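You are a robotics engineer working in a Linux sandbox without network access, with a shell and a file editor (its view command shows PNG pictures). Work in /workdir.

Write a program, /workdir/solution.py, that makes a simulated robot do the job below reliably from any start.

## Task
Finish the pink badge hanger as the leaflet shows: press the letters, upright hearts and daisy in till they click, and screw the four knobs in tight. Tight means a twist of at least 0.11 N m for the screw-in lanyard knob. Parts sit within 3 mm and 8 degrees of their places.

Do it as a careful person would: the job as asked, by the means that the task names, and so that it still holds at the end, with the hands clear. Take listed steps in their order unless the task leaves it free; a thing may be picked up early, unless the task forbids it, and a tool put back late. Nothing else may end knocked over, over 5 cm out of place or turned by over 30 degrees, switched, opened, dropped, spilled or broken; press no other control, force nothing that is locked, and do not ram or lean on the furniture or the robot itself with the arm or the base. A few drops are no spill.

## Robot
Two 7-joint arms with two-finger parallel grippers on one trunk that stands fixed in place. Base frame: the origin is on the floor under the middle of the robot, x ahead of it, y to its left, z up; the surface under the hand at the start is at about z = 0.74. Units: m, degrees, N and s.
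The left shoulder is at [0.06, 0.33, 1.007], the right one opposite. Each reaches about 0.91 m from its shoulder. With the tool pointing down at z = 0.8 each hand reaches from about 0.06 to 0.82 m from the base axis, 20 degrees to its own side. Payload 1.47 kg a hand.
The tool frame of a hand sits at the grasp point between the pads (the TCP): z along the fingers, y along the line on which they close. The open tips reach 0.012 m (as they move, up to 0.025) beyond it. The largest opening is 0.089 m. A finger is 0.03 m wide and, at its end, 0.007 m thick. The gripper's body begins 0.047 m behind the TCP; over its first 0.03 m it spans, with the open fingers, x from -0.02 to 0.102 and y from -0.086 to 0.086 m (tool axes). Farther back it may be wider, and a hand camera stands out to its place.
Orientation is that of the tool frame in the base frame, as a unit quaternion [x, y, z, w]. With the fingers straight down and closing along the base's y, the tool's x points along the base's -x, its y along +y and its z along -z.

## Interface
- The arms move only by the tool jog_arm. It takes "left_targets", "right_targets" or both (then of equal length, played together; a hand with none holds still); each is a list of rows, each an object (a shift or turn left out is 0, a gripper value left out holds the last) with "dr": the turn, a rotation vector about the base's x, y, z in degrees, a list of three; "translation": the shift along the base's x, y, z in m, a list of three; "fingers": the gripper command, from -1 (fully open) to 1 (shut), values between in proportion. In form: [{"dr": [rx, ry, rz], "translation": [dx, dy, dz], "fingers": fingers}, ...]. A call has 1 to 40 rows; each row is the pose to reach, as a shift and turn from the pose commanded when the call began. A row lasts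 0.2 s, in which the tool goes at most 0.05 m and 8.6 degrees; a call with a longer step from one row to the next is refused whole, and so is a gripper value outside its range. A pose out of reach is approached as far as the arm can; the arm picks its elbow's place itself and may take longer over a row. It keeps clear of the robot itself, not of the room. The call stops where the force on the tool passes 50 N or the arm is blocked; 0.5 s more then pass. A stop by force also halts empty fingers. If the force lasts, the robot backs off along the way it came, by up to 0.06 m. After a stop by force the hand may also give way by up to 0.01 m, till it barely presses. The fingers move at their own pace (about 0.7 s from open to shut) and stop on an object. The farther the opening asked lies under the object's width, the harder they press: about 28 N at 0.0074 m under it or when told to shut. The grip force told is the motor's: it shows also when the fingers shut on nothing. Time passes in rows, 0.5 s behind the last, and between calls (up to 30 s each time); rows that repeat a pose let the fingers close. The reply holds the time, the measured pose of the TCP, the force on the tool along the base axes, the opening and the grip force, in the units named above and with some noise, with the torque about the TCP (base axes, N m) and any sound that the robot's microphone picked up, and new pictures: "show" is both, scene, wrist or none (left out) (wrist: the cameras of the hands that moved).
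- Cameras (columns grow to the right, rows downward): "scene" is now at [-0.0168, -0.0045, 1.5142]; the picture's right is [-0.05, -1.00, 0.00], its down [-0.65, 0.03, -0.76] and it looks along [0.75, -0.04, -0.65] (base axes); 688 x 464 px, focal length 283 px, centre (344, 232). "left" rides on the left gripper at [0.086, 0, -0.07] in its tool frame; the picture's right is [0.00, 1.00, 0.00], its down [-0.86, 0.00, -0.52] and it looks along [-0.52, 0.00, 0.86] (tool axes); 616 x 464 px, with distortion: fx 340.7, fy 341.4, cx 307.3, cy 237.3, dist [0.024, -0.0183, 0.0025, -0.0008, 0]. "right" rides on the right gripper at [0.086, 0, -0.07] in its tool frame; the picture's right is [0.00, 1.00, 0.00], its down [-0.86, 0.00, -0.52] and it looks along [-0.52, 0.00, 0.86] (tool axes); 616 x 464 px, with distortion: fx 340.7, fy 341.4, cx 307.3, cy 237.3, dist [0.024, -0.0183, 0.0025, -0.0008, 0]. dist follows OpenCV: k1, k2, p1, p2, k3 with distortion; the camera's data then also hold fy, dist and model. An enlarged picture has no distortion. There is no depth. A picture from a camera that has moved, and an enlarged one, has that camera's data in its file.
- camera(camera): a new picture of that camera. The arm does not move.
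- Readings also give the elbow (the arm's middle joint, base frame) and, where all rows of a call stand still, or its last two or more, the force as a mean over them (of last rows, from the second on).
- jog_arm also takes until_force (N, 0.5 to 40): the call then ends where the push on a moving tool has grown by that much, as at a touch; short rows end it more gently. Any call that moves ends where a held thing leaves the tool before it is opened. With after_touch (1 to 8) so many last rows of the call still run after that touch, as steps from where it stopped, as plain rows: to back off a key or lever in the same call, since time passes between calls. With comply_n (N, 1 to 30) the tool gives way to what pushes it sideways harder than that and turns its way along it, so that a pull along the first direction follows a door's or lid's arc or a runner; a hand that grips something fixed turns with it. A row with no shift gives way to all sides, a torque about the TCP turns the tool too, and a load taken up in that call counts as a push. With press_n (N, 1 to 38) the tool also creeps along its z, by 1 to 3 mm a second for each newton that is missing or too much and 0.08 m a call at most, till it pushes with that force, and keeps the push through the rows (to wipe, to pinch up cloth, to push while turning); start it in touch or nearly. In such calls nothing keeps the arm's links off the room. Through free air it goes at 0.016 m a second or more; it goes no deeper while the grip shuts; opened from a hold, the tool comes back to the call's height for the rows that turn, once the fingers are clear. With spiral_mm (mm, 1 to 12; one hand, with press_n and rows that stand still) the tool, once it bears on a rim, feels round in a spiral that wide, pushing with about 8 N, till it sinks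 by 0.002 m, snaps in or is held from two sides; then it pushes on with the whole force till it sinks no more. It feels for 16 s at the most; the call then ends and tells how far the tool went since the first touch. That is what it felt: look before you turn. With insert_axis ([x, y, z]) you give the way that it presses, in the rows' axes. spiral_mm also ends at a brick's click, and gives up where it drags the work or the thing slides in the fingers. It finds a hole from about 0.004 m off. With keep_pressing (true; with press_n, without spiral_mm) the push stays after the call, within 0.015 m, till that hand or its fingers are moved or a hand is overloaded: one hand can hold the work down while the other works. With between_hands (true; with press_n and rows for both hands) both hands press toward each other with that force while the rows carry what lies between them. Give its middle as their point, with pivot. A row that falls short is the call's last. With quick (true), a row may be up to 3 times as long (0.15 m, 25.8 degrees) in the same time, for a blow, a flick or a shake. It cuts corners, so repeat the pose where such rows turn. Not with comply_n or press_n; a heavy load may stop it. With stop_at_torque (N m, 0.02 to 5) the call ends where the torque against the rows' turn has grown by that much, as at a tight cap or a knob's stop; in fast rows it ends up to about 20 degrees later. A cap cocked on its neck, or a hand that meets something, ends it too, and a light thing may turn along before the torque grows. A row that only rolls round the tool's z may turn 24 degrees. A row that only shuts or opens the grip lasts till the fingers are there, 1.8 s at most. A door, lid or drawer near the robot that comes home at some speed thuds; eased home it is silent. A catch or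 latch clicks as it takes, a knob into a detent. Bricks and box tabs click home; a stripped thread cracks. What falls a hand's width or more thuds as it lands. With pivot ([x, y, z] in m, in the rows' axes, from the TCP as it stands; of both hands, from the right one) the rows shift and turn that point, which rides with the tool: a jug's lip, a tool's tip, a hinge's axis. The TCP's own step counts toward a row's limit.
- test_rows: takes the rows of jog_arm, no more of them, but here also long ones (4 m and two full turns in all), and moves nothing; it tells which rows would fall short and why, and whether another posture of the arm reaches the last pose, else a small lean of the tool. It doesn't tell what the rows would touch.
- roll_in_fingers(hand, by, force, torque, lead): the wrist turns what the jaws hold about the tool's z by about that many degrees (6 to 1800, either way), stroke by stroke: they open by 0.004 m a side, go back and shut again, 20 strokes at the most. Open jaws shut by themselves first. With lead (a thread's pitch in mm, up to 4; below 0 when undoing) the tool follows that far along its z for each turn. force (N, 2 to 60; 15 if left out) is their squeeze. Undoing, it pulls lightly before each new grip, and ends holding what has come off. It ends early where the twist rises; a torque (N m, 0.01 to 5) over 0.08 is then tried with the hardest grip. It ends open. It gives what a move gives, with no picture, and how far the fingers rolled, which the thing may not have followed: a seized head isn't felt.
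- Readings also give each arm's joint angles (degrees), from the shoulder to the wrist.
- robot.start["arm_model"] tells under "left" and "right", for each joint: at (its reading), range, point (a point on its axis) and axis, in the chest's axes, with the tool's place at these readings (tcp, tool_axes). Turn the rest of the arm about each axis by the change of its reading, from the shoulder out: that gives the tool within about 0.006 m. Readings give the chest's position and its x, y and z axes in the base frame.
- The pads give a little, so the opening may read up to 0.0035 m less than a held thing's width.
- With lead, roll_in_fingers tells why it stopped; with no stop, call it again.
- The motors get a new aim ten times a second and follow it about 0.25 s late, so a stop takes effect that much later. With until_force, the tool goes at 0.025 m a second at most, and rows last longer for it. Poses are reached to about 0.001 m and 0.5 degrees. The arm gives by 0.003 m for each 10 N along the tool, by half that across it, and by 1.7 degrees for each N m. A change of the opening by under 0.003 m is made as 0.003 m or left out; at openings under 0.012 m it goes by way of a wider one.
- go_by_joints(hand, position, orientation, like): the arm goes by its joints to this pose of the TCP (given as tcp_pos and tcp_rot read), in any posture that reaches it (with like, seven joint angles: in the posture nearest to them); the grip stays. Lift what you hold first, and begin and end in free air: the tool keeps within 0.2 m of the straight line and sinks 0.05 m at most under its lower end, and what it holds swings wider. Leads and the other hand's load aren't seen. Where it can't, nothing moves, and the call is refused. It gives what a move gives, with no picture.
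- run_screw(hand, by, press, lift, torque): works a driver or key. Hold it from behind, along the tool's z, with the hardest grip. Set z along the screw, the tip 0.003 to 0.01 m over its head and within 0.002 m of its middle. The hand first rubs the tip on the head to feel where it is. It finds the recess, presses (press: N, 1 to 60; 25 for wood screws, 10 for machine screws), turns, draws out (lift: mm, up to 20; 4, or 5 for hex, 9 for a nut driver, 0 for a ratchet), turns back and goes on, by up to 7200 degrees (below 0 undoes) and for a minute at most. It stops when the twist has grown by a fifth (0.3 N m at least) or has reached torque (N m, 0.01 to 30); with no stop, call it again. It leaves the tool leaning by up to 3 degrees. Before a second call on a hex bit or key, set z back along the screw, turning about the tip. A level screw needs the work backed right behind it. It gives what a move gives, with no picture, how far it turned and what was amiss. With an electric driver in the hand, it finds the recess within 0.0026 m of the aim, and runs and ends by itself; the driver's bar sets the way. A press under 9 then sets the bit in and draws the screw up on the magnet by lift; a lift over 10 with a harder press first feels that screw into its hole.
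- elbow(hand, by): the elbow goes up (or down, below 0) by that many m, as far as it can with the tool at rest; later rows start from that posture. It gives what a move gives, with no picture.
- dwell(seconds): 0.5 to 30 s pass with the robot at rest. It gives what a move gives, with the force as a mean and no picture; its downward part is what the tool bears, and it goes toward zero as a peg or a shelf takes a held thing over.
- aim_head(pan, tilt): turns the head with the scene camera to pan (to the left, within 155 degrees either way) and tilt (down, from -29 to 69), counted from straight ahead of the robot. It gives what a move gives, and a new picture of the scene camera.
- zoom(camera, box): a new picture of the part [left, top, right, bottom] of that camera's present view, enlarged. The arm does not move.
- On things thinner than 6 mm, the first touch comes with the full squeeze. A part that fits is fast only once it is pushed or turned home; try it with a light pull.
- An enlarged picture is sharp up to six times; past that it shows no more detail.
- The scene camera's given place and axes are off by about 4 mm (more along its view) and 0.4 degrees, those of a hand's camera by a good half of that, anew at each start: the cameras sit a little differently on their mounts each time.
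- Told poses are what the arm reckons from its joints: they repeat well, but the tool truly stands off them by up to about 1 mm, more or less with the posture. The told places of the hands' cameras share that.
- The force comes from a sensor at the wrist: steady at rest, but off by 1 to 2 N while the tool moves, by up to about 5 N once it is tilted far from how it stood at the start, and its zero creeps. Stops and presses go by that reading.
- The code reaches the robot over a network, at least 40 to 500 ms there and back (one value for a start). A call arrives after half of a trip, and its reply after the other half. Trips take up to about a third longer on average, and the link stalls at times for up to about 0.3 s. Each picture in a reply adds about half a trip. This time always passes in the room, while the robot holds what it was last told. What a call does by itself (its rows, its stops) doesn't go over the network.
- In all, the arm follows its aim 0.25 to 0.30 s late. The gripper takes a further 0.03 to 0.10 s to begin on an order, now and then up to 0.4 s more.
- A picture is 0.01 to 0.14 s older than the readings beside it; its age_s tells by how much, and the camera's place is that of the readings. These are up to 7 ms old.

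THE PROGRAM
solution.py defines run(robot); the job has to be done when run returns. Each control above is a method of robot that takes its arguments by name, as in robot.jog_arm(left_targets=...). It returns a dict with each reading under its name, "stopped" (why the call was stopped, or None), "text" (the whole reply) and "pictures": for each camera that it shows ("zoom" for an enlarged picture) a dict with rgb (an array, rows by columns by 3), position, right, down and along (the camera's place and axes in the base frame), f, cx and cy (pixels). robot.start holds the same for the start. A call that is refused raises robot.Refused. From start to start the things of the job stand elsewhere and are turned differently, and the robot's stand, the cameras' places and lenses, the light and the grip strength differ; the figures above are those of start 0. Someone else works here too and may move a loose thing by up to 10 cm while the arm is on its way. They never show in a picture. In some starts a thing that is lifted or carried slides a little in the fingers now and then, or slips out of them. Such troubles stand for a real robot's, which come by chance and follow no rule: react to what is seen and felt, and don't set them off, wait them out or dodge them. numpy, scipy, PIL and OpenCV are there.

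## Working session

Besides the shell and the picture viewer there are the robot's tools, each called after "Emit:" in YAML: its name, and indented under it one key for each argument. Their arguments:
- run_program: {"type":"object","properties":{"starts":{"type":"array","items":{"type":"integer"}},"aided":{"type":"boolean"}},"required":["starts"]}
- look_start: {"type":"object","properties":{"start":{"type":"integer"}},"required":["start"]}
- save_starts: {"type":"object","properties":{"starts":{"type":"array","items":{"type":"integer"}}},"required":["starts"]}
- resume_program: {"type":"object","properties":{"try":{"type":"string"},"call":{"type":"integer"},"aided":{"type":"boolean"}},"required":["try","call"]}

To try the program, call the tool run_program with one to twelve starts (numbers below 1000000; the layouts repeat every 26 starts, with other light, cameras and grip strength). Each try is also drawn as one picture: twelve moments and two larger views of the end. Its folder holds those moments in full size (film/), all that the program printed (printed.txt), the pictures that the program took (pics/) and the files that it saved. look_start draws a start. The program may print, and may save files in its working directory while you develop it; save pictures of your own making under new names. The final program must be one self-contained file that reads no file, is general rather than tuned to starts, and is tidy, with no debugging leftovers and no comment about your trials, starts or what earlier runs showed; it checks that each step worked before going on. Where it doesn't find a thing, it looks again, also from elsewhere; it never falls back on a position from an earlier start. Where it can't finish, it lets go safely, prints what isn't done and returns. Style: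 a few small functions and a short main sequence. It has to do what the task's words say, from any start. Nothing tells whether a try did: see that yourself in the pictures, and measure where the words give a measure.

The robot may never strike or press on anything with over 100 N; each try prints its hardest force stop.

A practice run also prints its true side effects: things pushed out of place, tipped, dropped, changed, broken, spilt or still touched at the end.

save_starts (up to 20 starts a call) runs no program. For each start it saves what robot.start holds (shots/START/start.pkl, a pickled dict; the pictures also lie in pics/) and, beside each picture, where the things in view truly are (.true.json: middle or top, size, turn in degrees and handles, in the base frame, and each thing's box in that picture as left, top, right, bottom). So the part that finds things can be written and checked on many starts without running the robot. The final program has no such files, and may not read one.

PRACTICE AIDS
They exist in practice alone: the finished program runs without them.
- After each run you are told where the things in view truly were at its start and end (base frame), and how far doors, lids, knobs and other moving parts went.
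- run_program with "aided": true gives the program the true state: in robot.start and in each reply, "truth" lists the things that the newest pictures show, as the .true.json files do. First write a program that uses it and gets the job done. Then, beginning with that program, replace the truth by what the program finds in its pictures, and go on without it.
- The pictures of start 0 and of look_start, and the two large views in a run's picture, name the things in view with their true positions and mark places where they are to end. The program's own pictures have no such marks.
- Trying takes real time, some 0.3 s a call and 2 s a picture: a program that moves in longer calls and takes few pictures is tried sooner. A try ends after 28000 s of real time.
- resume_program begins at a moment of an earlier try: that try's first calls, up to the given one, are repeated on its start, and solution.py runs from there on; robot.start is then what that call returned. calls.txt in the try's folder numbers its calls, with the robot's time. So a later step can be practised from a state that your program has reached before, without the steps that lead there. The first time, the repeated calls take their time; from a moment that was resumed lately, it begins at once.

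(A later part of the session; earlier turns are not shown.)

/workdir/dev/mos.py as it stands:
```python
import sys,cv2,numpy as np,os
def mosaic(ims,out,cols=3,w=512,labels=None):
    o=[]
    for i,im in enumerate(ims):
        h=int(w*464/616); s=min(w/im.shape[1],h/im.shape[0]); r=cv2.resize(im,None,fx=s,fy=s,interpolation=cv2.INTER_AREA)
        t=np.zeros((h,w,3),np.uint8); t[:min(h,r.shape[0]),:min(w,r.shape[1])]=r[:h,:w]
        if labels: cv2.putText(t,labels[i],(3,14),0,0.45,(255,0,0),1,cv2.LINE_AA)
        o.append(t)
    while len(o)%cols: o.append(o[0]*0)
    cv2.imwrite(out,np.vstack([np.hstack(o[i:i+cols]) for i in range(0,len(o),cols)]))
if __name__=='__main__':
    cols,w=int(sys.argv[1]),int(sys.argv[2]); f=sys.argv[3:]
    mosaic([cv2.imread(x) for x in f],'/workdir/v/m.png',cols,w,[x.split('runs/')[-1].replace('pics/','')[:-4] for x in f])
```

Emit:
run_program:
  starts: [53,62,48,75,90,82,54,55,57,63,65,73]

```text
start 53: the program ran to its end; ended at 2036 s after 867 calls; force stops 0; side effects: none; picture: runs/016_start53/film.png
truly, at the start (base frame, m): pegged letter b middle [0.683, 0.139, 0.757], turned -46.0 degrees; pegged letter a middle [0.613, -0.441, 0.752], turned 144.0 degrees; pegged letter d middle [0.685, -0.254, 0.757], turned 88.0 degrees; pegged letter g middle [0.475, 0.331, 0.76], turned 32.0 degrees; pegged letter e middle [0.773, 0.279, 0.754], turned 33.0 degrees; pegged letter s middle [0.46, -0.32, 0.76], turned 77.0 degrees; wooden heart middle [0.802, 0.372, 0.751], turned -69.0 degrees; wooden heart middle [0.737, -0.127, 0.758], turned 92.0 degrees; wooden daisy middle [0.672, -0.043, 0.759], turned -37.0 degrees; screw-in lanyard knob middle [0.734, 0.211, 0.76], turned -39.0 degrees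; screw-in lanyard knob middle [0.402, 0.076, 0.751], turned 56.0 degrees; screw-in lanyard knob middle [0.753, -0.377, 0.76], turned -56.0 degrees; screw-in lanyard knob middle [0.756, -0.062, 0.756], turned 65.0 degrees; drilled pink plaque middle [0.557, -0.025, 0.759], turned -90.0 degrees; badge hanger work board middle [0.602, -0.025, 0.75], turned -90.0 degrees; badge hanger leaflet middle [0.88, -0.025, 0.873], turned -90.0 degrees
truly, at the end (base frame, m): pegged letter b middle [0.585, 0.104, 0.77], turned -90.0 degrees; pegged letter a middle [0.585, 0.052, 0.77], turned -90.0 degrees; pegged letter d middle [0.585, 0.002, 0.77], turned -90.0 degrees; pegged letter g middle [0.585, -0.05, 0.77], turned -90.0 degrees; pegged letter e middle [0.585, -0.1, 0.77], turned -90.0 degrees; pegged letter s middle [0.585, -0.152, 0.77], turned 89.0 degrees; wooden heart middle [0.585, 0.147, 0.77], turned -90.0 degrees; wooden heart middle [0.584, -0.197, 0.77], turned -94.0 degrees; wooden daisy middle [0.521, -0.025, 0.771], turned 135.0 degrees; screw-in lanyard knob middle [0.521, -0.09, 0.786], turned -4.0 degrees; screw-in lanyard knob middle [0.521, 0.115, 0.786], turned 0.0 degrees; screw-in lanyard knob middle [0.521, -0.165, 0.786], turned 137.0 degrees; screw-in lanyard knob middle [0.521, 0.04, 0.786], turned -105.0 degrees; fabric paint middle [0.474, 0.74, 0.831], turned -90.0 degrees; folded painted t-shirt middle [0.502, 0.745, 0.771], turned -89.0 degrees; folded painted t-shirt middle [0.494, 0.737, 0.75], turned -91.0 degrees
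heart: the heart lies differently now; looking again
heart: the heart lies differently now; looking again
knob: the knob isn't in its place; looking again
All parts have clicked in and all knobs are tight.

start 62: the program ran to its end; ended at 2258 s after 861 calls; force stops 0; side effects: none; picture: runs/016_start62/film.png
truly, at the start (base frame, m): pegged letter b middle [0.434, 0.022, 0.753], turned -149.0 degrees; pegged letter a middle [0.744, -0.562, 0.761], turned 78.0 degrees; pegged letter d middle [0.678, -0.417, 0.757], turned -97.0 degrees; pegged letter g middle [0.527, 0.062, 0.763], turned 0.0 degrees; pegged letter e middle [0.446, 0.124, 0.754], turned 78.0 degrees; pegged letter s middle [0.567, -0.587, 0.763], turned -90.0 degrees; wooden heart middle [0.56, 0.197, 0.749], turned -178.0 degrees; wooden heart middle [0.549, -0.643, 0.753], turned -99.0 degrees; wooden daisy middle [0.692, 0.062, 0.763], turned -90.0 degrees; screw-in lanyard knob middle [0.765, 0.048, 0.756], turned 140.0 degrees; screw-in lanyard knob middle [0.728, -0.264, 0.76], turned -37.0 degrees; screw-in lanyard knob middle [0.737, -0.18, 0.76], turned -176.0 degrees; screw-in lanyard knob middle [0.662, -0.019, 0.76], turned 180.0 degrees; drilled pink plaque middle [0.557, -0.225, 0.759], turned -90.0 degrees; badge hanger work board middle [0.602, -0.225, 0.75], turned -90.0 degrees; fabric paint middle [0.474, 0.54, 0.831], turned -90.0 degrees
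truly, at the end (base frame, m): pegged letter b middle [0.584, -0.097, 0.77], turned -90.0 degrees; pegged letter a middle [0.584, -0.149, 0.77], turned -91.0 degrees; pegged letter d middle [0.584, -0.199, 0.77], turned -90.0 degrees; pegged letter g middle [0.584, -0.251, 0.77], turned -90.0 degrees; pegged letter e middle [0.584, -0.301, 0.77], turned -90.0 degrees; pegged letter s middle [0.584, -0.353, 0.77], turned 90.0 degrees; wooden heart middle [0.584, -0.054, 0.77], turned -89.0 degrees; wooden heart middle [0.584, -0.398, 0.77], turned -87.0 degrees; wooden daisy middle [0.52, -0.226, 0.771], turned -91.0 degrees; screw-in lanyard knob middle [0.52, -0.366, 0.786], turned 169.0 degrees; screw-in lanyard knob middle [0.52, -0.291, 0.786], turned 94.0 degrees; screw-in lanyard knob middle [0.52, -0.161, 0.786], turned -59.0 degrees; screw-in lanyard knob middle [0.52, -0.086, 0.786], turned -172.0 degrees; fabric paint middle [0.474, 0.54, 0.831], turned -90.0 degrees; folded painted t-shirt middle [0.502, 0.545, 0.771], turned -89.0 degrees; folded painted t-shirt middle [0.494, 0.537, 0.75], turned -91.0 degrees
All parts have clicked in and all knobs are tight.

start 48: the program ran to its end; ended at 2112 s after 887 calls; force stops 0; side effects: none; picture: runs/016_start48/film.png
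truly, at the start (base frame, m): pegged letter b middle [0.726, 0.084, 0.757], turned -47.0 degrees; pegged letter a middle [0.448, -0.398, 0.755], turned 89.0 degrees; pegged letter d middle [0.483, -0.533, 0.756], turned 72.0 degrees; pegged letter g middle [0.468, 0.193, 0.76], turned 53.0 degrees; pegged letter e middle [0.772, 0.216, 0.754], turned -74.0 degrees; pegged letter s middle [0.567, -0.487, 0.763], turned -90.0 degrees; wooden heart middle [0.749, -0.005, 0.759], turned -99.0 degrees; wooden heart middle [0.747, -0.499, 0.759], turned -174.0 degrees; wooden daisy middle [0.532, 0.293, 0.756], turned 180.0 degrees; screw-in lanyard knob middle [0.754, -0.129, 0.758], turned 77.0 degrees; screw-in lanyard knob middle [0.375, 0.05, 0.751], turned 7.0 degrees; screw-in lanyard knob middle [0.676, -0.341, 0.76], turned 118.0 degrees; screw-in lanyard knob middle [0.729, -0.218, 0.76], turned 32.0 degrees; drilled pink plaque middle [0.557, -0.125, 0.759], turned -90.0 degrees; badge hanger work board middle [0.602, -0.125, 0.75], turned -90.0 degrees
truly, at the end (base frame, m): pegged letter b middle [0.583, 0.004, 0.77], turned -90.0 degrees; pegged letter a middle [0.583, -0.048, 0.77], turned -90.0 degrees; pegged letter d middle [0.583, -0.098, 0.77], turned -90.0 degrees; pegged letter g middle [0.583, -0.15, 0.77], turned -90.0 degrees; pegged letter e middle [0.583, -0.2, 0.77], turned -90.0 degrees; pegged letter s middle [0.583, -0.252, 0.77], turned 90.0 degrees; wooden heart middle [0.582, 0.047, 0.77], turned -90.0 degrees; wooden heart middle [0.583, -0.297, 0.77], turned -88.0 degrees; wooden daisy middle [0.519, -0.125, 0.771], turned 46.0 degrees; screw-in lanyard knob middle [0.519, -0.06, 0.786], turned 121.0 degrees; screw-in lanyard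 knob middle [0.519, 0.015, 0.786], turned -63.0 degrees; screw-in lanyard knob middle [0.519, -0.265, 0.786], turned 86.0 degrees; screw-in lanyard knob middle [0.519, -0.19, 0.786], turned -96.0 degrees; fabric paint middle [0.474, 0.64, 0.831], turned -90.0 degrees; folded painted t-shirt middle [0.502, 0.645, 0.771], turned -89.0 degrees; folded painted t-shirt middle [0.494, 0.637, 0.75], turned -91.0 degrees
heart: the fingers met something at the heart; looking again
heart: the fingers met something at the heart; looking again
heart: the fingers met something at the heart; looking again
heart: the fingers met something at the heart; looking again
knob: the fingers met something at the knob; looking again
knob: the knob isn't in its place; looking again
All parts have clicked in and all knobs are tight.

start 75: the program ran to its end; ended at 1998 s after 819 calls; force stops 0; side effects: none; picture: runs/016_start75/film.png
truly, at the start (base frame, m): pegged letter b middle [0.612, 0.063, 0.763], turned -90.0 degrees; pegged letter a middle [0.791, -0.517, 0.754], turned -88.0 degrees; pegged letter d middle [0.713, -0.391, 0.757], turned -73.0 degrees; pegged letter g middle [0.475, 0.182, 0.755], turned 147.0 degrees; pegged letter e middle [0.485, 0.088, 0.762], turned 52.0 degrees; pegged letter s middle [0.469, -0.612, 0.756], turned -166.0 degrees; wooden heart middle [0.734, -0.127, 0.759], turned 9.0 degrees; wooden heart middle [0.468, -0.545, 0.759], turned -85.0 degrees; wooden daisy middle [0.731, 0.087, 0.759], turned -141.0 degrees; screw-in lanyard knob middle [0.668, -0.175, 0.76], turned -159.0 degrees; screw-in lanyard knob middle [0.725, -0.03, 0.76], turned -148.0 degrees; screw-in lanyard knob middle [0.673, -0.271,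 0.76], turned 54.0 degrees; screw-in lanyard knob middle [0.753, -0.187, 0.76], turned -38.0 degrees; drilled pink plaque middle [0.557, -0.225, 0.759], turned -90.0 degrees; badge hanger work board middle [0.602, -0.225, 0.75], turned -90.0 degrees
truly, at the end (base frame, m): pegged letter b middle [0.584, -0.096, 0.77], turned -90.0 degrees; pegged letter a middle [0.583, -0.149, 0.77], turned -90.0 degrees; pegged letter d middle [0.584, -0.198, 0.77], turned -90.0 degrees; pegged letter g middle [0.583, -0.25, 0.77], turned -91.0 degrees; pegged letter e middle [0.583, -0.3, 0.77], turned -90.0 degrees; pegged letter s middle [0.583, -0.353, 0.77], turned -91.0 degrees; wooden heart middle [0.584, -0.053, 0.77], turned -90.0 degrees; wooden heart middle [0.582, -0.397, 0.77], turned -94.0 degrees; wooden daisy middle [0.519, -0.225, 0.771], turned 132.0 degrees; screw-in lanyard knob middle [0.52, -0.085, 0.786], turned 31.0 degrees; screw-in lanyard knob middle [0.519, -0.365, 0.786], turned -95.0 degrees; screw-in lanyard knob middle [0.52, -0.16, 0.786], turned -99.0 degrees; screw-in lanyard knob middle [0.519, -0.29, 0.786], turned -1.0 degrees; fabric paint middle [0.474, 0.54, 0.831], turned -90.0 degrees; folded painted t-shirt middle [0.502, 0.545, 0.771], turned -89.0 degrees; folded painted t-shirt middle [0.494, 0.537, 0.75], turned -91.0 degrees
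knob: the knob isn't in its place; looking again
All parts have clicked in and all knobs are tight.

start 90: the program ran to its end; ended at 2102 s after 737 calls; force stops 0; side effects: none; picture: runs/016_start90/film.png
truly, at the start (base frame, m): pegged letter b middle [0.481, 0.059, 0.762], turned -20.0 degrees; pegged letter a middle [0.527, -0.512, 0.763], turned 180.0 degrees; pegged letter d middle [0.734, -0.426, 0.757], turned 153.0 degrees; pegged letter g middle [0.737, -0.015, 0.76], turned -24.0 degrees; pegged letter e middle [0.567, 0.138, 0.763], turned -90.0 degrees; pegged letter s middle [0.442, -0.372, 0.755], turned 96.0 degrees; wooden heart middle [0.752, 0.056, 0.759], turned 132.0 degrees; wooden heart middle [0.726, -0.368, 0.759], turned 150.0 degrees; wooden daisy middle [0.63, 0.188, 0.751], turned 6.0 degrees; screw-in lanyard knob middle [0.751, 0.182, 0.755], turned 25.0 degrees; screw-in lanyard knob middle [0.735, -0.117, 0.76], turned 95.0 degrees; screw-in lanyard knob middle [0.662, -0.148, 0.76], turned 150.0 degrees; screw-in lanyard knob middle [0.671, -0.098, 0.76], turned 166.0 degrees; drilled pink plaque middle [0.557, -0.225, 0.759], turned -90.0 degrees; badge hanger work board middle [0.602, -0.225, 0.75], turned -90.0 degrees
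truly, at the end (base frame, m): pegged letter b middle [0.585, -0.097, 0.77], turned -90.0 degrees; pegged letter a middle [0.584, -0.149, 0.77], turned -90.0 degrees; pegged letter d middle [0.585, -0.199, 0.77], turned -90.0 degrees; pegged letter g middle [0.584, -0.251, 0.77], turned -90.0 degrees; pegged letter e middle [0.584, -0.301, 0.77], turned -89.0 degrees; pegged letter s middle [0.584, -0.353, 0.77], turned -90.0 degrees; wooden heart middle [0.584, -0.054, 0.77], turned -91.0 degrees; wooden heart middle [0.584, -0.398, 0.77], turned -89.0 degrees; wooden daisy middle [0.521, -0.226, 0.771], turned -135.0 degrees; screw-in lanyard knob middle [0.52, -0.366, 0.786], turned -146.0 degrees; screw-in lanyard knob middle [0.52, -0.291, 0.786], turned 100.0 degrees; screw-in lanyard knob middle [0.521, -0.161, 0.786], turned 43.0 degrees; screw-in lanyard knob middle [0.521, -0.086, 0.786], turned 40.0 degrees; fabric paint middle [0.474, 0.54, 0.831], turned -90.0 degrees; folded painted t-shirt middle [0.502, 0.545, 0.771], turned -89.0 degrees; folded painted t-shirt middle [0.494, 0.537, 0.75], turned -91.0 degrees
knob: go_by_joints was refused: it found no way there; nothing moved; looking again
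All parts have clicked in and all knobs are tight.

start 82: the program ran to its end; ended at 1867 s after 764 calls; force stops 0; side effects: none; picture: runs/016_start82/film.png
truly, at the start (base frame, m): pegged letter b middle [0.479, 0.337, 0.753], turned 170.0 degrees; pegged letter a middle [0.702, -0.282, 0.758], turned 30.0 degrees; pegged letter d middle [0.46, -0.401, 0.757], turned 113.0 degrees; pegged letter g middle [0.47, 0.215, 0.76], turned -140.0 degrees; pegged letter e middle [0.43, 0.126, 0.753], turned 128.0 degrees; pegged letter s middle [0.476, -0.487, 0.755], turned -161.0 degrees; wooden heart middle [0.785, 0.181, 0.753], turned -146.0 degrees; wooden heart middle [0.686, -0.507, 0.751], turned -53.0 degrees; wooden daisy middle [0.669, -0.057, 0.759], turned -164.0 degrees; screw-in lanyard knob middle [0.684, 0.142, 0.76], turned 85.0 degrees; screw-in lanyard knob middle [0.665, 0.037, 0.76], turned -46.0 degrees; screw-in lanyard knob middle [0.672, -0.117, 0.76], turned -166.0 degrees; screw-in lanyard knob middle [0.77, -0.359, 0.755], turned 18.0 degrees; drilled pink plaque middle [0.557, -0.075, 0.759], turned -90.0 degrees; badge hanger work board middle [0.602, -0.075, 0.75], turned -90.0 degrees
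truly, at the end (base frame, m): pegged letter b middle [0.584, 0.053, 0.77], turned -90.0 degrees; pegged letter a middle [0.584, 0.0, 0.77], turned -90.0 degrees; pegged letter d middle [0.584, -0.049, 0.77], turned -90.0 degrees; pegged letter g middle [0.584, -0.101, 0.77], turned -90.0 degrees; pegged letter e middle [0.584, -0.151, 0.77], turned -90.0 degrees; pegged letter s middle [0.584, -0.204, 0.77], turned -90.0 degrees; wooden heart middle [0.584, 0.096, 0.77], turned -90.0 degrees; wooden heart middle [0.584, -0.248, 0.77], turned -86.0 degrees; wooden daisy middle [0.52, -0.076, 0.771], turned 45.0 degrees; screw-in lanyard knob middle [0.52, -0.141, 0.786], turned 169.0 degrees; screw-in lanyard knob middle [0.52, 0.064, 0.786], turned -114.0 degrees; screw-in lanyard knob middle [0.52, -0.011, 0.786], turned -87.0 degrees; screw-in lanyard knob middle [0.52, -0.216, 0.786], turned 125.0 degrees; folded painted t-shirt middle [0.502, 0.695, 0.771], turned -89.0 degrees; folded painted t-shirt middle [0.494, 0.687, 0.75], turned -91.0 degrees
All parts have clicked in and all knobs are tight.

start 54: the program ran to its end; ended at 1839 s after 763 calls; force stops 0; side effects: none; picture: runs/016_start54/film.png
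truly, at the start (base frame, m): pegged letter b middle [0.44, 0.127, 0.753], turned -109.0 degrees; pegged letter a middle [0.741, -0.497, 0.759], turned 39.0 degrees; pegged letter d middle [0.428, -0.145, 0.752], turned -97.0 degrees; pegged letter g middle [0.46, 0.229, 0.76], turned 47.0 degrees; pegged letter e middle [0.767, 0.222, 0.754], turned -59.0 degrees; pegged letter s middle [0.456, -0.461, 0.756], turned -105.0 degrees; wooden heart middle [0.45, -0.002, 0.759], turned -97.0 degrees; wooden heart middle [0.784, -0.378, 0.753], turned -95.0 degrees; wooden daisy middle [0.749, -0.137, 0.76], turned 158.0 degrees; screw-in lanyard knob middle [0.688, 0.028, 0.76], turned 112.0 degrees; screw-in lanyard knob middle [0.372, -0.045, 0.751], turned 115.0 degrees; screw-in lanyard knob middle [0.708, -0.352, 0.76], turned -94.0 degrees; screw-in lanyard knob middle [0.731, -0.076, 0.76], turned -104.0 degrees; drilled pink plaque middle [0.557, -0.125, 0.759], turned -90.0 degrees; badge hanger work board middle [0.602, -0.125, 0.75], turned -90.0 degrees
truly, at the end (base frame, m): pegged letter b middle [0.584, 0.005, 0.77], turned -90.0 degrees; pegged letter a middle [0.584, -0.048, 0.77], turned -90.0 degrees; pegged letter d middle [0.584, -0.097, 0.77], turned -90.0 degrees; pegged letter g middle [0.584, -0.149, 0.77], turned -90.0 degrees; pegged letter e middle [0.584, -0.199, 0.77], turned -90.0 degrees; pegged letter s middle [0.584, -0.252, 0.77], turned -91.0 degrees; wooden heart middle [0.584, 0.048, 0.77], turned -92.0 degrees; wooden heart middle [0.584, -0.296, 0.77], turned -89.0 degrees; wooden daisy middle [0.52, -0.124, 0.771], turned -180.0 degrees; screw-in lanyard knob middle [0.52, -0.059, 0.786], turned 124.0 degrees; screw-in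 lanyard knob middle [0.52, 0.016, 0.786], turned 127.0 degrees; screw-in lanyard knob middle [0.52, -0.189, 0.786], turned 87.0 degrees; screw-in lanyard knob middle [0.52, -0.264, 0.786], turned 89.0 degrees; fabric paint middle [0.474, 0.64, 0.831], turned -90.0 degrees; folded painted t-shirt middle [0.502, 0.645, 0.771], turned -89.0 degrees; folded painted t-shirt middle [0.494, 0.637, 0.75], turned -91.0 degrees
All parts have clicked in and all knobs are tight.

start 55: the program ran to its end; ended at 2986 s after 1292 calls; force stops 0; side effects: none; picture: runs/016_start55/film.png
truly, at the start (base frame, m): pegged letter b middle [0.737, 0.304, 0.762], turned -141.0 degrees; pegged letter a middle [0.729, -0.506, 0.754], turned 180.0 degrees; pegged letter d middle [0.707, -0.26, 0.757], turned 58.0 degrees; pegged letter g middle [0.454, 0.221, 0.756], turned 65.0 degrees; pegged letter e middle [0.608, 0.33, 0.757], turned -150.0 degrees; pegged letter s middle [0.483, -0.482, 0.755], turned -140.0 degrees; wooden heart middle [0.661, 0.02, 0.759], turned 82.0 degrees; wooden heart middle [0.465, -0.417, 0.762], turned 105.0 degrees; wooden daisy middle [0.76, 0.216, 0.76], turned 104.0 degrees; screw-in lanyard knob middle [0.748, 0.112, 0.76], turned 132.0 degrees; screw-in lanyard knob middle [0.756, 0.025, 0.756], turned 59.0 degrees; screw-in lanyard knob middle [0.742, -0.038, 0.76], turned 28.0 degrees; screw-in lanyard knob middle [0.704, 0.076, 0.76], turned -108.0 degrees; drilled pink plaque middle [0.557, -0.075, 0.759], turned -90.0 degrees; badge hanger work board middle [0.602, -0.075, 0.75], turned -90.0 degrees; badge hanger leaflet middle [0.88, -0.075, 0.873], turned -90.0 degrees
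truly, at the end (base frame, m): pegged letter b middle [0.581, 0.054, 0.77], turned -90.0 degrees; pegged letter a middle [0.363, 0.004, 0.754], turned -21.0 degrees; pegged letter d middle [0.581, -0.048, 0.77], turned -90.0 degrees; pegged letter g middle [0.581, -0.1, 0.77], turned -90.0 degrees; pegged letter e middle [0.581, -0.15, 0.77], turned -90.0 degrees; pegged letter s middle [0.581, -0.203, 0.77], turned -90.0 degrees; wooden heart middle [0.581, 0.097, 0.77], turned -90.0 degrees; wooden heart middle [0.581, -0.247, 0.77], turned -89.0 degrees; wooden daisy middle [0.517, -0.075, 0.771], turned 91.0 degrees; screw-in lanyard knob middle [0.517, -0.215, 0.786], turned -124.0 degrees; screw-in lanyard knob middle [0.517, -0.14, 0.786], turned 55.0 degrees; screw-in lanyard knob middle [0.517, -0.01, 0.786], turned 179.0 degrees; screw-in lanyard knob middle [0.517, 0.065, 0.786], turned -117.0 degrees; folded painted t-shirt middle [0.502, 0.695, 0.771], turned -89.0 degrees; folded painted t-shirt middle [0.494, 0.687, 0.75], turned -91.0 degrees
A: the A lies differently now; looking again
A: the A lies differently now; looking again
Not done: A

start 57: the program ran to its end; ended at 2338 s after 960 calls; force stops 0; side effects: none; picture: runs/016_start57/film.png
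truly, at the start (base frame, m): pegged letter b middle [0.729, 0.235, 0.762], turned -174.0 degrees; pegged letter a middle [0.427, -0.311, 0.754], turned 79.0 degrees; pegged letter d middle [0.709, -0.174, 0.757], turned -95.0 degrees; pegged letter g middle [0.452, 0.256, 0.756], turned -125.0 degrees; pegged letter e middle [0.567, 0.338, 0.763], turned -90.0 degrees; pegged letter s middle [0.55, -0.463, 0.751], turned -38.0 degrees; wooden heart middle [0.68, 0.137, 0.759], turned 16.0 degrees; wooden heart middle [0.618, -0.439, 0.749], turned -8.0 degrees; wooden daisy middle [0.744, 0.32, 0.76], turned 112.0 degrees; screw-in lanyard knob middle [0.745, 0.144, 0.76], turned 62.0 degrees; screw-in lanyard knob middle [0.442, 0.058, 0.756], turned 140.0 degrees; screw-in lanyard knob middle [0.743, -0.003, 0.76], turned 151.0 degrees; screw-in lanyard knob middle [0.681, -0.261, 0.76], turned 68.0 degrees; drilled pink plaque middle [0.557, -0.025, 0.759], turned -90.0 degrees; badge hanger work board middle [0.602, -0.025, 0.75], turned -90.0 degrees
truly, at the end (base frame, m): pegged letter b middle [0.584, 0.103, 0.77], turned -90.0 degrees; pegged letter a middle [0.584, 0.05, 0.77], turned -90.0 degrees; pegged letter d middle [0.584, 0.001, 0.77], turned -90.0 degrees; pegged letter g middle [0.584, -0.051, 0.77], turned -90.0 degrees; pegged letter e middle [0.584, -0.101, 0.77], turned -90.0 degrees; pegged letter s middle [0.584, -0.154, 0.77], turned 90.0 degrees; wooden heart middle [0.584, 0.146, 0.77], turned -90.0 degrees; wooden heart middle [0.584, -0.198, 0.77], turned -89.0 degrees; wooden daisy middle [0.52, -0.026, 0.771], turned 90.0 degrees; screw-in lanyard knob middle [0.52, -0.166, 0.786], turned 96.0 degrees; screw-in lanyard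 knob middle [0.52, 0.114, 0.786], turned 86.0 degrees; screw-in lanyard knob middle [0.52, 0.039, 0.786], turned -47.0 degrees; screw-in lanyard knob middle [0.52, -0.091, 0.786], turned -65.0 degrees; folded painted t-shirt middle [0.502, 0.745, 0.771], turned -89.0 degrees; folded painted t-shirt middle [0.494, 0.737, 0.75], turned -91.0 degrees
A: the A lies differently now; looking again
A: the A lies differently now; looking again
All parts have clicked in and all knobs are tight.

start 63: the program ran to its end; ended at 2204 s after 1001 calls; force stops 0; side effects: none; picture: runs/016_start63/film.png
truly, at the start (base frame, m): pegged letter b middle [0.612, 0.163, 0.763], turned -90.0 degrees; pegged letter a middle [0.527, -0.412, 0.763], turned 180.0 degrees; pegged letter d middle [0.746, -0.464, 0.757], turned 168.0 degrees; pegged letter g middle [0.465, 0.178, 0.76], turned -28.0 degrees; pegged letter e middle [0.768, 0.195, 0.753], turned 18.0 degrees; pegged letter s middle [0.676, -0.348, 0.76], turned 149.0 degrees; wooden heart middle [0.592, 0.329, 0.751], turned -2.0 degrees; wooden heart middle [0.549, -0.557, 0.751], turned 54.0 degrees; wooden daisy middle [0.461, 0.246, 0.76], turned -123.0 degrees; screw-in lanyard knob middle [0.665, 0.025, 0.761], turned -176.0 degrees; screw-in lanyard knob middle [0.739, -0.305, 0.76], turned 101.0 degrees; screw-in lanyard knob middle [0.702, -0.28, 0.76], turned -84.0 degrees; screw-in lanyard knob middle [0.745, -0.064, 0.76], turned 60.0 degrees; drilled pink plaque middle [0.557, -0.125, 0.759], turned -90.0 degrees; badge hanger work board middle [0.602, -0.125, 0.75], turned -90.0 degrees; badge hanger leaflet middle [0.881, -0.122, 0.873], turned -90.0 degrees
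truly, at the end (base frame, m): pegged letter b middle [0.581, 0.001, 0.77], turned -90.0 degrees; pegged letter a middle [0.581, -0.051, 0.77], turned -90.0 degrees; pegged letter d middle [0.581, -0.1, 0.77], turned -90.0 degrees; pegged letter g middle [0.581, -0.153, 0.77], turned -91.0 degrees; pegged letter e middle [0.581, -0.203, 0.77], turned -91.0 degrees; pegged letter s middle [0.581, -0.255, 0.77], turned -90.0 degrees; wooden heart middle [0.58, 0.044, 0.77], turned -90.0 degrees; wooden heart middle [0.581, -0.3, 0.77], turned -88.0 degrees; wooden daisy middle [0.517, -0.128, 0.771], turned 90.0 degrees; screw-in lanyard knob middle [0.517, 0.012, 0.786], turned -54.0 degrees; screw-in lanyard knob middle [0.517, -0.268, 0.786], turned -53.0 degrees; screw-in lanyard knob middle [0.517, -0.193, 0.786], turned 57.0 degrees; screw-in lanyard knob middle [0.517, -0.063, 0.786], turned -72.0 degrees; fabric paint middle [0.474, 0.64, 0.831], turned -90.0 degrees; folded painted t-shirt middle [0.502, 0.645, 0.771], turned -89.0 degrees; folded painted t-shirt middle [0.494, 0.637, 0.75], turned -91.0 degrees
G: no hand gets there; looking again
G: the fingers can't get at the G; looking again
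E: the fingers can't get at the E; looking again
heart: the heart isn't where it was laid; looking again
heart: the heart isn't in the fingers; looking again
knob: the knob isn't where it was laid; looking again
All parts have clicked in and all knobs are tight.

start 65: the program ran to its end; ended at 1856 s after 719 calls; force stops 0; side effects: none; picture: runs/016_start65/film.png
truly, at the start (base frame, m): pegged letter b middle [0.612, 0.063, 0.763], turned -90.0 degrees; pegged letter a middle [0.527, -0.512, 0.763], turned 180.0 degrees; pegged letter d middle [0.738, -0.465, 0.758], turned -94.0 degrees; pegged letter g middle [0.762, 0.121, 0.754], turned -146.0 degrees; pegged letter e middle [0.447, -0.149, 0.751], turned 0.0 degrees; pegged letter s middle [0.459, -0.491, 0.76], turned -3.0 degrees; wooden heart middle [0.483, 0.147, 0.759], turned 125.0 degrees; wooden heart middle [0.576, -0.648, 0.749], turned -35.0 degrees; wooden daisy middle [0.732, -0.088, 0.76], turned -16.0 degrees; screw-in lanyard knob middle [0.675, -0.06, 0.76], turned -142.0 degrees; screw-in lanyard knob middle [0.397, -0.254, 0.751], turned -15.0 degrees; screw-in lanyard knob middle [0.675, -0.401, 0.76], turned -4.0 degrees; screw-in lanyard knob middle [0.74, -0.368, 0.76], turned -36.0 degrees; drilled pink plaque middle [0.557, -0.225, 0.759], turned -90.0 degrees; badge hanger work board middle [0.602, -0.225, 0.75], turned -90.0 degrees
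truly, at the end (base frame, m): pegged letter b middle [0.584, -0.097, 0.77], turned -90.0 degrees; pegged letter a middle [0.583, -0.149, 0.77], turned -90.0 degrees; pegged letter d middle [0.583, -0.199, 0.77], turned -90.0 degrees; pegged letter g middle [0.583, -0.251, 0.77], turned -91.0 degrees; pegged letter e middle [0.583, -0.301, 0.77], turned -90.0 degrees; pegged letter s middle [0.583, -0.353, 0.77], turned 90.0 degrees; wooden heart middle [0.583, -0.054, 0.77], turned -93.0 degrees; wooden heart middle [0.583, -0.398, 0.77], turned -91.0 degrees; wooden daisy middle [0.519, -0.226, 0.771], turned -90.0 degrees; screw-in lanyard knob middle [0.52, -0.086, 0.786], turned 100.0 degrees; screw-in lanyard knob middle [0.52, -0.161, 0.786], turned 76.0 degrees; screw-in lanyard knob middle [0.519, -0.291, 0.786], turned -97.0 degrees; screw-in lanyard knob middle [0.519, -0.366, 0.786], turned -82.0 degrees; fabric paint middle [0.474, 0.54, 0.831], turned -90.0 degrees; folded painted t-shirt middle [0.502, 0.545, 0.771], turned -89.0 degrees; folded painted t-shirt middle [0.494, 0.537, 0.75], turned -91.0 degrees
B: the B didn't come up; looking again
All parts have clicked in and all knobs are tight.

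start 73: the program ran to its end; ended at 2097 s after 765 calls; force stops 0; side effects: none; picture: runs/016_start73/film.png
truly, at the start (base frame, m): pegged letter b middle [0.483, 0.252, 0.762], turned -2.0 degrees; pegged letter a middle [0.442, -0.443, 0.755], turned -41.0 degrees; pegged letter d middle [0.748, -0.501, 0.756], turned 145.0 degrees; pegged letter g middle [0.746, 0.18, 0.761], turned 115.0 degrees; pegged letter e middle [0.438, 0.101, 0.751], turned 43.0 degrees; pegged letter s middle [0.529, -0.538, 0.751], turned -86.0 degrees; wooden heart middle [0.673, 0.037, 0.759], turned 177.0 degrees; wooden heart middle [0.679, -0.362, 0.758], turned -168.0 degrees; wooden daisy middle [0.73, 0.247, 0.759], turned 12.0 degrees; screw-in lanyard knob middle [0.75, 0.016, 0.76], turned -52.0 degrees; screw-in lanyard knob middle [0.663, -0.095, 0.76], turned -61.0 degrees; screw-in lanyard knob middle [0.456, 0.029, 0.76], turned -11.0 degrees; screw-in lanyard knob middle [0.742, -0.287, 0.76], turned 35.0 degrees; drilled pink plaque middle [0.557, -0.125, 0.759], turned -90.0 degrees; badge hanger work board middle [0.602, -0.125, 0.75], turned -90.0 degrees
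truly, at the end (base frame, m): pegged letter b middle [0.584, 0.003, 0.77], turned -90.0 degrees; pegged letter a middle [0.584, -0.05, 0.77], turned -90.0 degrees; pegged letter d middle [0.584, -0.099, 0.77], turned -90.0 degrees; pegged letter g middle [0.584, -0.151, 0.77], turned -90.0 degrees; pegged letter e middle [0.584, -0.201, 0.77], turned -90.0 degrees; pegged letter s middle [0.584, -0.254, 0.77], turned 90.0 degrees; wooden heart middle [0.583, 0.046, 0.77], turned -91.0 degrees; wooden heart middle [0.583, -0.298, 0.77], turned -86.0 degrees; wooden daisy middle [0.52, -0.126, 0.771], turned -90.0 degrees; screw-in lanyard knob middle [0.52, -0.266, 0.786], turned 100.0 degrees; screw-in lanyard knob middle [0.52, -0.061, 0.786], turned 108.0 degrees; screw-in lanyard knob middle [0.52, 0.014, 0.786], turned 51.0 degrees; screw-in lanyard knob middle [0.52, -0.191, 0.786], turned -98.0 degrees; fabric paint middle [0.474, 0.64, 0.831], turned -90.0 degrees; folded painted t-shirt middle [0.502, 0.645, 0.771], turned -89.0 degrees; folded painted t-shirt middle [0.494, 0.637, 0.75], turned -91.0 degrees
heart: the heart lies differently now; looking again
heart: the heart didn't come up; looking again
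All parts have clicked in and all knobs are tight.
```

```bash
cd /workdir
for s in 55 63 53; do echo == $s; grep -E "  holes \[|calibrated|DONE" runs/016_start$s/log.txt | sed 's/touch.*//' | awk '{printf "%s | ", $0} END {print ""}' | sed 's/  */ /g' | cut -c1-1800; done
```

```text
== 55
[8 19s] calibrated right [-1. -1.38 1.47] [556.32 -74.31 768.39] | [16 34s] calibrated left [ 1.21 -0.25 1.4 ] [556.59 -76.25 767.53] | [163 335s] holes [ 0.27 -1.26 -0.47] | [174 357s] === DONE B | [621 1426s] holes [0.7 0.69 0.81] | [632 1447s] === DONE D | [647 1482s] holes [0.42 0.39 0.56] | [658 1504s] === DONE G | [675 1545s] holes [-0.24 -1.52 -0.61] | [686 1566s] === DONE E | [703 1604s] holes [-0.95 0.53 0.33] | [715 1632s] === DONE S | [732 1671s] holes [ 0.43 -0.53 -0.01] | [750 1728s] holes [ 0.97 -1.99 0.07] | [761 1750s] === DONE heart | [804 1853s] holes [-1.11 -0.09 0.76] | [815 1874s] === DONE heart | [832 1910s] holes [-0.61 -1.35 -0.17] | [845 1937s] === DONE daisy | [887 2027s] holes [ 0.21 -2.1 0.49] | [908 2238s] === DONE knob | [927 2277s] holes [-2.02 0.63 0.51] | [947 2449s] === DONE knob | [992 2545s] holes [-1.99 -1.4 0.94] | [1014 2750s] === DONE knob | [1031 2790s] holes [-2.41 2.43 0.53] | [1052 2982s] === DONE knob | 
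== 63
[8 17s] calibrated right [ 0.45 -1.19 0.82] [ 557.38 -126.17 767.68] | [16 31s] calibrated left [ 0.66 0.73 -1.55] [ 555.41 -123.3 768.49] | [149 276s] holes [-1.59 1.58 -0.17] | [161 299s] === DONE B | [178 332s] holes [ 0.68 -1.32 -0.38] | [190 359s] === DONE A | [205 389s] holes [ 1.04 -1.99 -0.1 ] | [217 420s] === DONE D | [286 562s] holes [-1.01 -0.94 -0.61] | [297 580s] === DONE G | [323 636s] holes [-2.1 2.17 -0.7 ] | [337 676s] === DONE E | [352 712s] holes [-0.19 -0.59 -0.76] | [363 731s] === DONE S | [492 1007s] holes [-1.32 1.43 -0.01] | [504 1034s] === DONE heart | [549 1132s] holes [ 0.67 -1.29 -0.11] | [561 1158s] === DONE heart | [576 1187s] holes [-1.01 -1.64 -0.36] | [587 1207s] === DONE daisy | [662 1342s] holes [-2.07 -0.84 -0.12] | [684 1532s] === DONE knob | [698 1563s] holes [-1.79 -1.39 -0.46] | [721 1764s] === DONE knob | [738 1796s] holes [-1.97 -3.2 0.01] | [759 1979s] === DONE knob | [774 2010s] holes [-3.02 -1.67 -0.72] | [796 2201s] === DONE knob | 
== 53
[8 16s] calibrated right [0.61 1.21 1.42] [556.38 -24.54 768.62] | [16 30s] calibrated left [-0.02 -3.46 4.02] [555.24 -24.6 768.02] | [135 250s] holes [ 0.07 -0.8 -0.01] | [146 270s] === DONE B | [163 304s] holes [ 0.79 0.19 -0.01] | [175 326s] === DONE A | [190 358s] holes [ 0.49 -1.27 -0.07] | [202 381s] === DONE D | [219 415s] holes [-0.17 -1.3 -0.2 ] | [230 434s] === DONE G | [246 469s] holes [-0.33 -1.55 0.02] | [257 491s] === DONE E | [274 526s] holes [ 0.7 -1.01 -0.05] | [285 543s] === DONE S | [349 706s] holes [-0.6 -1.64 0.21] | [367 743s] holes [-0.96 -1.47 -0.18] | [379 769s] === DONE heart | [439 911s] holes [ 0.31 -0.22 -0.17] | [450 932s] === DONE heart | [465 963s] holes [ 0.64 -1.07 -0.01] | [476 983s] === DONE daisy | [494 1020s] holes [ 0.45 -0.99 0.07] | [516 1211s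] === DONE knob | [562 1304s] holes [ 0.68 -0.01 -0.09] | [584 1496s] === DONE knob | [602 1531s] holes [-0.17 -0.55 0.14] | [646 1621s] holes [-0.36 -1.36 -0.12] | [668 1812s] === DONE knob | [684 1849s] holes [ 0.11 0.42 -0.03] | [706 2033s] === DONE knob | 
```

```bash
cd /workdir && for s in 55 57; do echo == $s; grep -E "MOVE A|found A|TROUBLE|see A" runs/016_start$s/log.txt | cut -c1-170 | head -48; done
```

```text
== 55
[136 272s]   found A merit 32.58 rival 31.17 share 0.66 [ 729.02 -510.22  753.7 ] tilt 90.36 k048
[139 279s]   found A merit 38.77 rival 37.54 share 0.61 [ 729.02 -509.98  753.54] tilt 89.68 k049
[174 357s] MOVE A right to table pick z [ 0.4   0.01 -0.92] put z [ 0.   -0.71 -0.71] w 22.30
[181 378s]   see A right share 0.60 moved [-0.09 -0.2   1.51] [164.57  -0.31  72.23] k058
[181 378s] TROUBLE the A lies differently now
[191 396s]   found A merit 54.96 rival 41.60 share 0.61 [ 728.78 -509.93  754.34] tilt 89.91 k061
[191 396s] MOVE A right to table pick z [ 0.55 -0.   -0.83] put z [-0.17  0.7  -0.7 ] w 22.30
[196 414s]   see A right share 0.54 moved [-0.19 -0.39  0.39] [-0.24  1.93  0.67] k062
[217 461s]   found A merit 42.46 rival 28.66 share 0.67 [362.78   8.61 755.35] tilt 88.96 k066
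[217 461s] MOVE A left to table pick z [-0.06  0.04 -1.  ] put z [-0.34 -0.66 -0.66] w 22.30
[223 482s]   see A left share 0.70 moved [-0.51 -2.21 -0.88] [-1.18 -1.53 -0.85] k067
[245 527s]   found A merit 44.24 rival 14.87 share 0.62 [336.84  -9.04 752.47] tilt 90.35 k071
[245 527s] MOVE A left to table pick z [ 0.23 -0.05 -0.97] put z [ 0.17  0.7  -0.7 ] w 22.30
[250 544s]   see A left share 0.58 moved [ 0.56 -0.85  0.31] [-0.74 -0.12  0.94] k072
[271 585s]   found A merit 26.18 rival 24.79 share 0.54 [364.52   5.61 745.51] tilt 92.68 k075
[274 591s]   found A merit 40.09 rival 37.81 share 0.63 [362.68   6.69 753.22] tilt 90.24 k076
[277 597s]   found A merit 36.89 rival 24.86 share 0.61 [362.71   6.58 753.36] tilt 90.14 k077
[277 597s] MOVE A left to table pick z [-0.06  0.02 -1.  ] put z [-0.34 -0.66 -0.66] w 22.30
[282 614s]   see A left share 0.79 moved [-0.78  1.4  -3.45] [ 1.19 -7.02 -3.78] k078
[301 662s]   found A merit 36.25 rival 29.95 share 0.66 [349.58 -12.43 755.39] tilt 88.92 k081
[303 666s]   found A merit 54.74 rival 14.13 share 0.63 [342.6  -10.38 752.5 ] tilt 90.64 k082
[303 666s] MOVE A right to table pick z [ 0.4  -0.08 -0.91] put z [-0.71 -0.   -0.71] w 22.30
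[309 689s]   see A right share 0.89 moved [ 3.44  0.34 -3.53] [0.91 1.11 1.25] k083
[326 729s]   found A merit 36.08 rival 22.90 share 0.63 [393.48  49.88 755.77] tilt 90.80 k086
[329 735s]   found A merit 49.05 rival 44.90 share 0.62 [392.94  42.75 754.06] tilt 89.68 k087
[333 744s]   found A merit 56.36 rival 42.16 share 0.64 [393.06  42.88 754.14] tilt 90.40 k088
[333 744s] MOVE A left to table pick z [ 0.03  0.4  -0.91] put z [ 0.   -0.71 -0.71] w 22.30
[340 766s]   see A left share 0.88 moved [ 2.05 10.3   1.45] [-135.83   13.49   -4.7 ] k089
[340 766s] TROUBLE the A lies differently now
[347 777s]   found A merit 37.69 rival 28.13 share 0.78 [393.03  42.32 744.41] tilt 89.88 k091
[349 781s]   found A merit 29.19 rival 26.26 share 0.60 [393.15  40.65 753.06] tilt 88.94 k092
[352 788s]   found A merit 38.45 rival 20.55 share 0.54 [392.79  40.64 753.7 ] tilt 90.02 k093
[352 788s] MOVE A left to table pick z [ 0.    0.07 -1.  ] put z [-0.34 -0.66 -0.66] w 22.30
[357 807s]   see A left share 0.74 moved [-0.28 -1.76 -5.58] [-4.38  0.43 -0.91] k094
[376 846s]   found A merit 40.17 rival 38.87 share 0.61 [342.58  -4.18 755.15] tilt 88.87 k097
[378 850s]   found A merit 58.20 rival 22.91 share 0.65 [342.79  -3.85 753.34] tilt 90.23 k098
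[378 850s] MOVE A right to table pick z [ 0.38 -0.14 -0.91] put z [-0.71 -0.   -0.71] w 22.30
[384 872s]   see A right share 0.73 moved [-0.95  2.71 -3.17] [ 1.75  4.94 -0.22] k099
[403 908s]   found A merit 42.97 rival 41.76 share 0.62 [340.72   7.85 746.51] tilt 87.66 k102
[406 917s]   found A merit 38.19 rival 25.08 share 0.54 [340.84   8.82 754.61] tilt 89.92 k103
[406 917s] MOVE A left to table pick z [-0.06 -0.4  -0.91] put z [-0.    0.71 -0.71] w 22.30
[416 943s]   see A left share 0.62 moved [ 0.09 -1.44  0.34] [ 1.83  0.27 -0.56] k104
[437 986s]   found A merit 44.56 rival 18.75 share 0.58 [364.96   5.38 752.63] tilt 89.63 k108
[437 986s] MOVE A right to table pick z [-0.39  0.11 -0.91] put z [ 0.   -0.71 -0.71] w 22.30
[443 1007s]   see A right share 0.54 moved [0.29 1.53 0.09] [-0.55 -0.21 -0.64] k109
[462 1045s]   found A merit 35.07 rival 17.08 share 0.67 [343.99  -8.45 756.96] tilt 89.10 k112
[465 1055s]   found A merit 49.47 rival 26.04 share 0.65 [337.78  -5.8  754.45] tilt 90.39 k113
[465 1055s] MOVE A right to table pick z [ 0.38 -0.13 -0.92] put z [ 0.   -0.71 -0.71] w 22.30
== 57
[90 174s]   found A merit 45.33 rival 32.63 share 0.55 [ 422.03 -310.23  754.89] tilt 88.90 k031
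[94 185s]   found A merit 66.93 rival 37.54 share 0.62 [ 422.24 -310.22  754.63] tilt 89.93 k032
[143 287s] MOVE A right to table pick z [-0.02 -0.07 -1.  ] put z [-0.34 -0.66 -0.66] w 22.30
[150 308s]   see A right share 0.53 moved [ 1.24 -0.43 -0.65] [ 0.13 -0.64  0.79] k047
[168 353s]   found A merit 35.19 rival 33.24 share 0.64 [345.69 -53.9  749.41] tilt 87.47 k050
[170 357s]   found A merit 55.59 rival 25.79 share 0.65 [336.46 -50.32 753.74] tilt 90.11 k051
[170 357s] MOVE A right to table pick z [ 0.38 -0.13 -0.91] put z [-0.   -0.71 -0.71] w 22.30
[175 375s]   see A right share 0.58 moved [-0.17 -0.13  0.82] [-0.43  0.2   0.86] k052
[193 410s]   found A merit 35.24 rival 12.22 share 0.64 [347.34 -52.02 749.23] tilt 87.42 k055
[196 417s]   found A merit 62.76 rival 37.84 share 0.63 [337.62 -48.91 754.29] tilt 89.93 k056
[196 417s] MOVE A right to table pick z [ 0.38 -0.13 -0.92] put z [-0.   -0.71 -0.71] w 22.30
[201 434s]   see A right share 0.57 moved [0.12 0.23 0.63] [-0.32  0.02  0.88] k057
[220 473s]   found A merit 59.39 rival 31.06 share 0.64 [338.33 -47.11 754.04] tilt 90.01 k061
[220 473s] MOVE A right to table pick z [ 0.38 -0.14 -0.91] put z [-0.   -0.71 -0.71] w 22.30
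[224 490s]   see A right share 0.84 moved [-0.85 -0.18 -5.32] [-153.65   56.19  -74.63] k062
[224 490s] TROUBLE the A lies differently now
[231 500s]   found A merit 40.11 rival 33.79 share 0.64 [339.84 -48.24 747.53] tilt 87.33 k064
[234 506s]   found A merit 59.50 rival 37.48 share 0.61 [337.95 -47.46 754.57] tilt 89.95 k065
[234 506s] MOVE A right to table pick z [-0.1   0.04 -0.99] put z [-0.61  0.5  -0.61] w 22.30
[239 524s]   see A right share 0.61 moved [0.2  0.12 0.77] [ 0.93 -0.29  0.35] k066
[257 561s]   found A merit 50.38 rival 28.61 share 0.56 [343.66 -26.86 755.5 ] tilt 88.80 k069
[260 570s]   found A merit 74.79 rival 42.01 share 0.64 [343.59 -27.07 754.76] tilt 89.92 k070
[260 570s] MOVE A left to table pick z [-0.13 -0.38 -0.91] put z [-0.71 -0.   -0.71] w 22.30
[267 595s]   see A left share 0.85 moved [-1.83  0.93 -6.11] [ 52.83 154.56 -74.77] k071
[267 595s] TROUBLE the A lies differently now
[274 605s]   found A merit 39.98 rival 34.58 share 0.56 [341.88 -26.86 755.34] tilt 88.74 k073
[277 610s]   found A merit 53.20 rival 24.43 share 0.65 [342.43 -27.21 753.58] tilt 90.15 k074
[277 610s] MOVE A left to table pick z [-0.08 -0.23 -0.97] put z [-0.7   0.17 -0.7 ] w 22.30
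[282 632s]   see A left share 0.88 moved [-1.02 -4.04 -3.69] [ 3.62 -2.08  1.  ] k075
[299 676s]   found A merit 52.36 rival 32.72 share 0.80 [341.87 -39.2  756.57] tilt 64.19 k078
[302 683s]   found A merit 70.03 rival 35.52 share 0.69 [341.25 -39.25 755.2 ] tilt 63.13 k079
[302 683s] MOVE A right to place pick z [ 0.23  0.86 -0.45] put z [ 0.  0. -1.] w 56.18
[308 699s]   see A right share 0.84 moved [ 2.09 -0.36 -0.7 ] [-0.68  0.04 -0.17] k080
[321 733s]   see A right share 0.87 moved [ 0.12 -0.39  0.45] [ 0.95 -0.32 -0.02] k084
```

```bash
cd /workdir/dev && cat kv.py | head -30; python kv.py 4 380 016_start57 060 061 062 064 065 069 070 071
```

```text
"""kv.py rundir cols w k001 k002 ... -> v/m.png with fitted parts drawn"""
import sys,glob,pickle
from ds import *
from mos import mosaic
def kload(f):
    d=pickle.load(open(f,'rb')); v=View.__new__(View); v.__dict__.update(d); v.cache={}; v.rgb=cv2.imdecode(d['jpg'],1)[:,:,::-1].copy(); return v
if __name__=='__main__':
    cols,w=int(sys.argv[1]),int(sys.argv[2]); ims=[];lab=[]
    for a in sys.argv[3:]:
        if '_start' in a: run=a; continue
        for f in sorted(glob.glob(f'/workdir/runs/{run}/k{a}*.pkl')):
            v=kload(f); ims.append(draw(v,getattr(v,'parts',[]))); lab.append(run[9:]+' '+f.split('/')[-1][1:-4])
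    mosaic(ims[:30],'/workdir/v/m.png',cols,w,lab)
```

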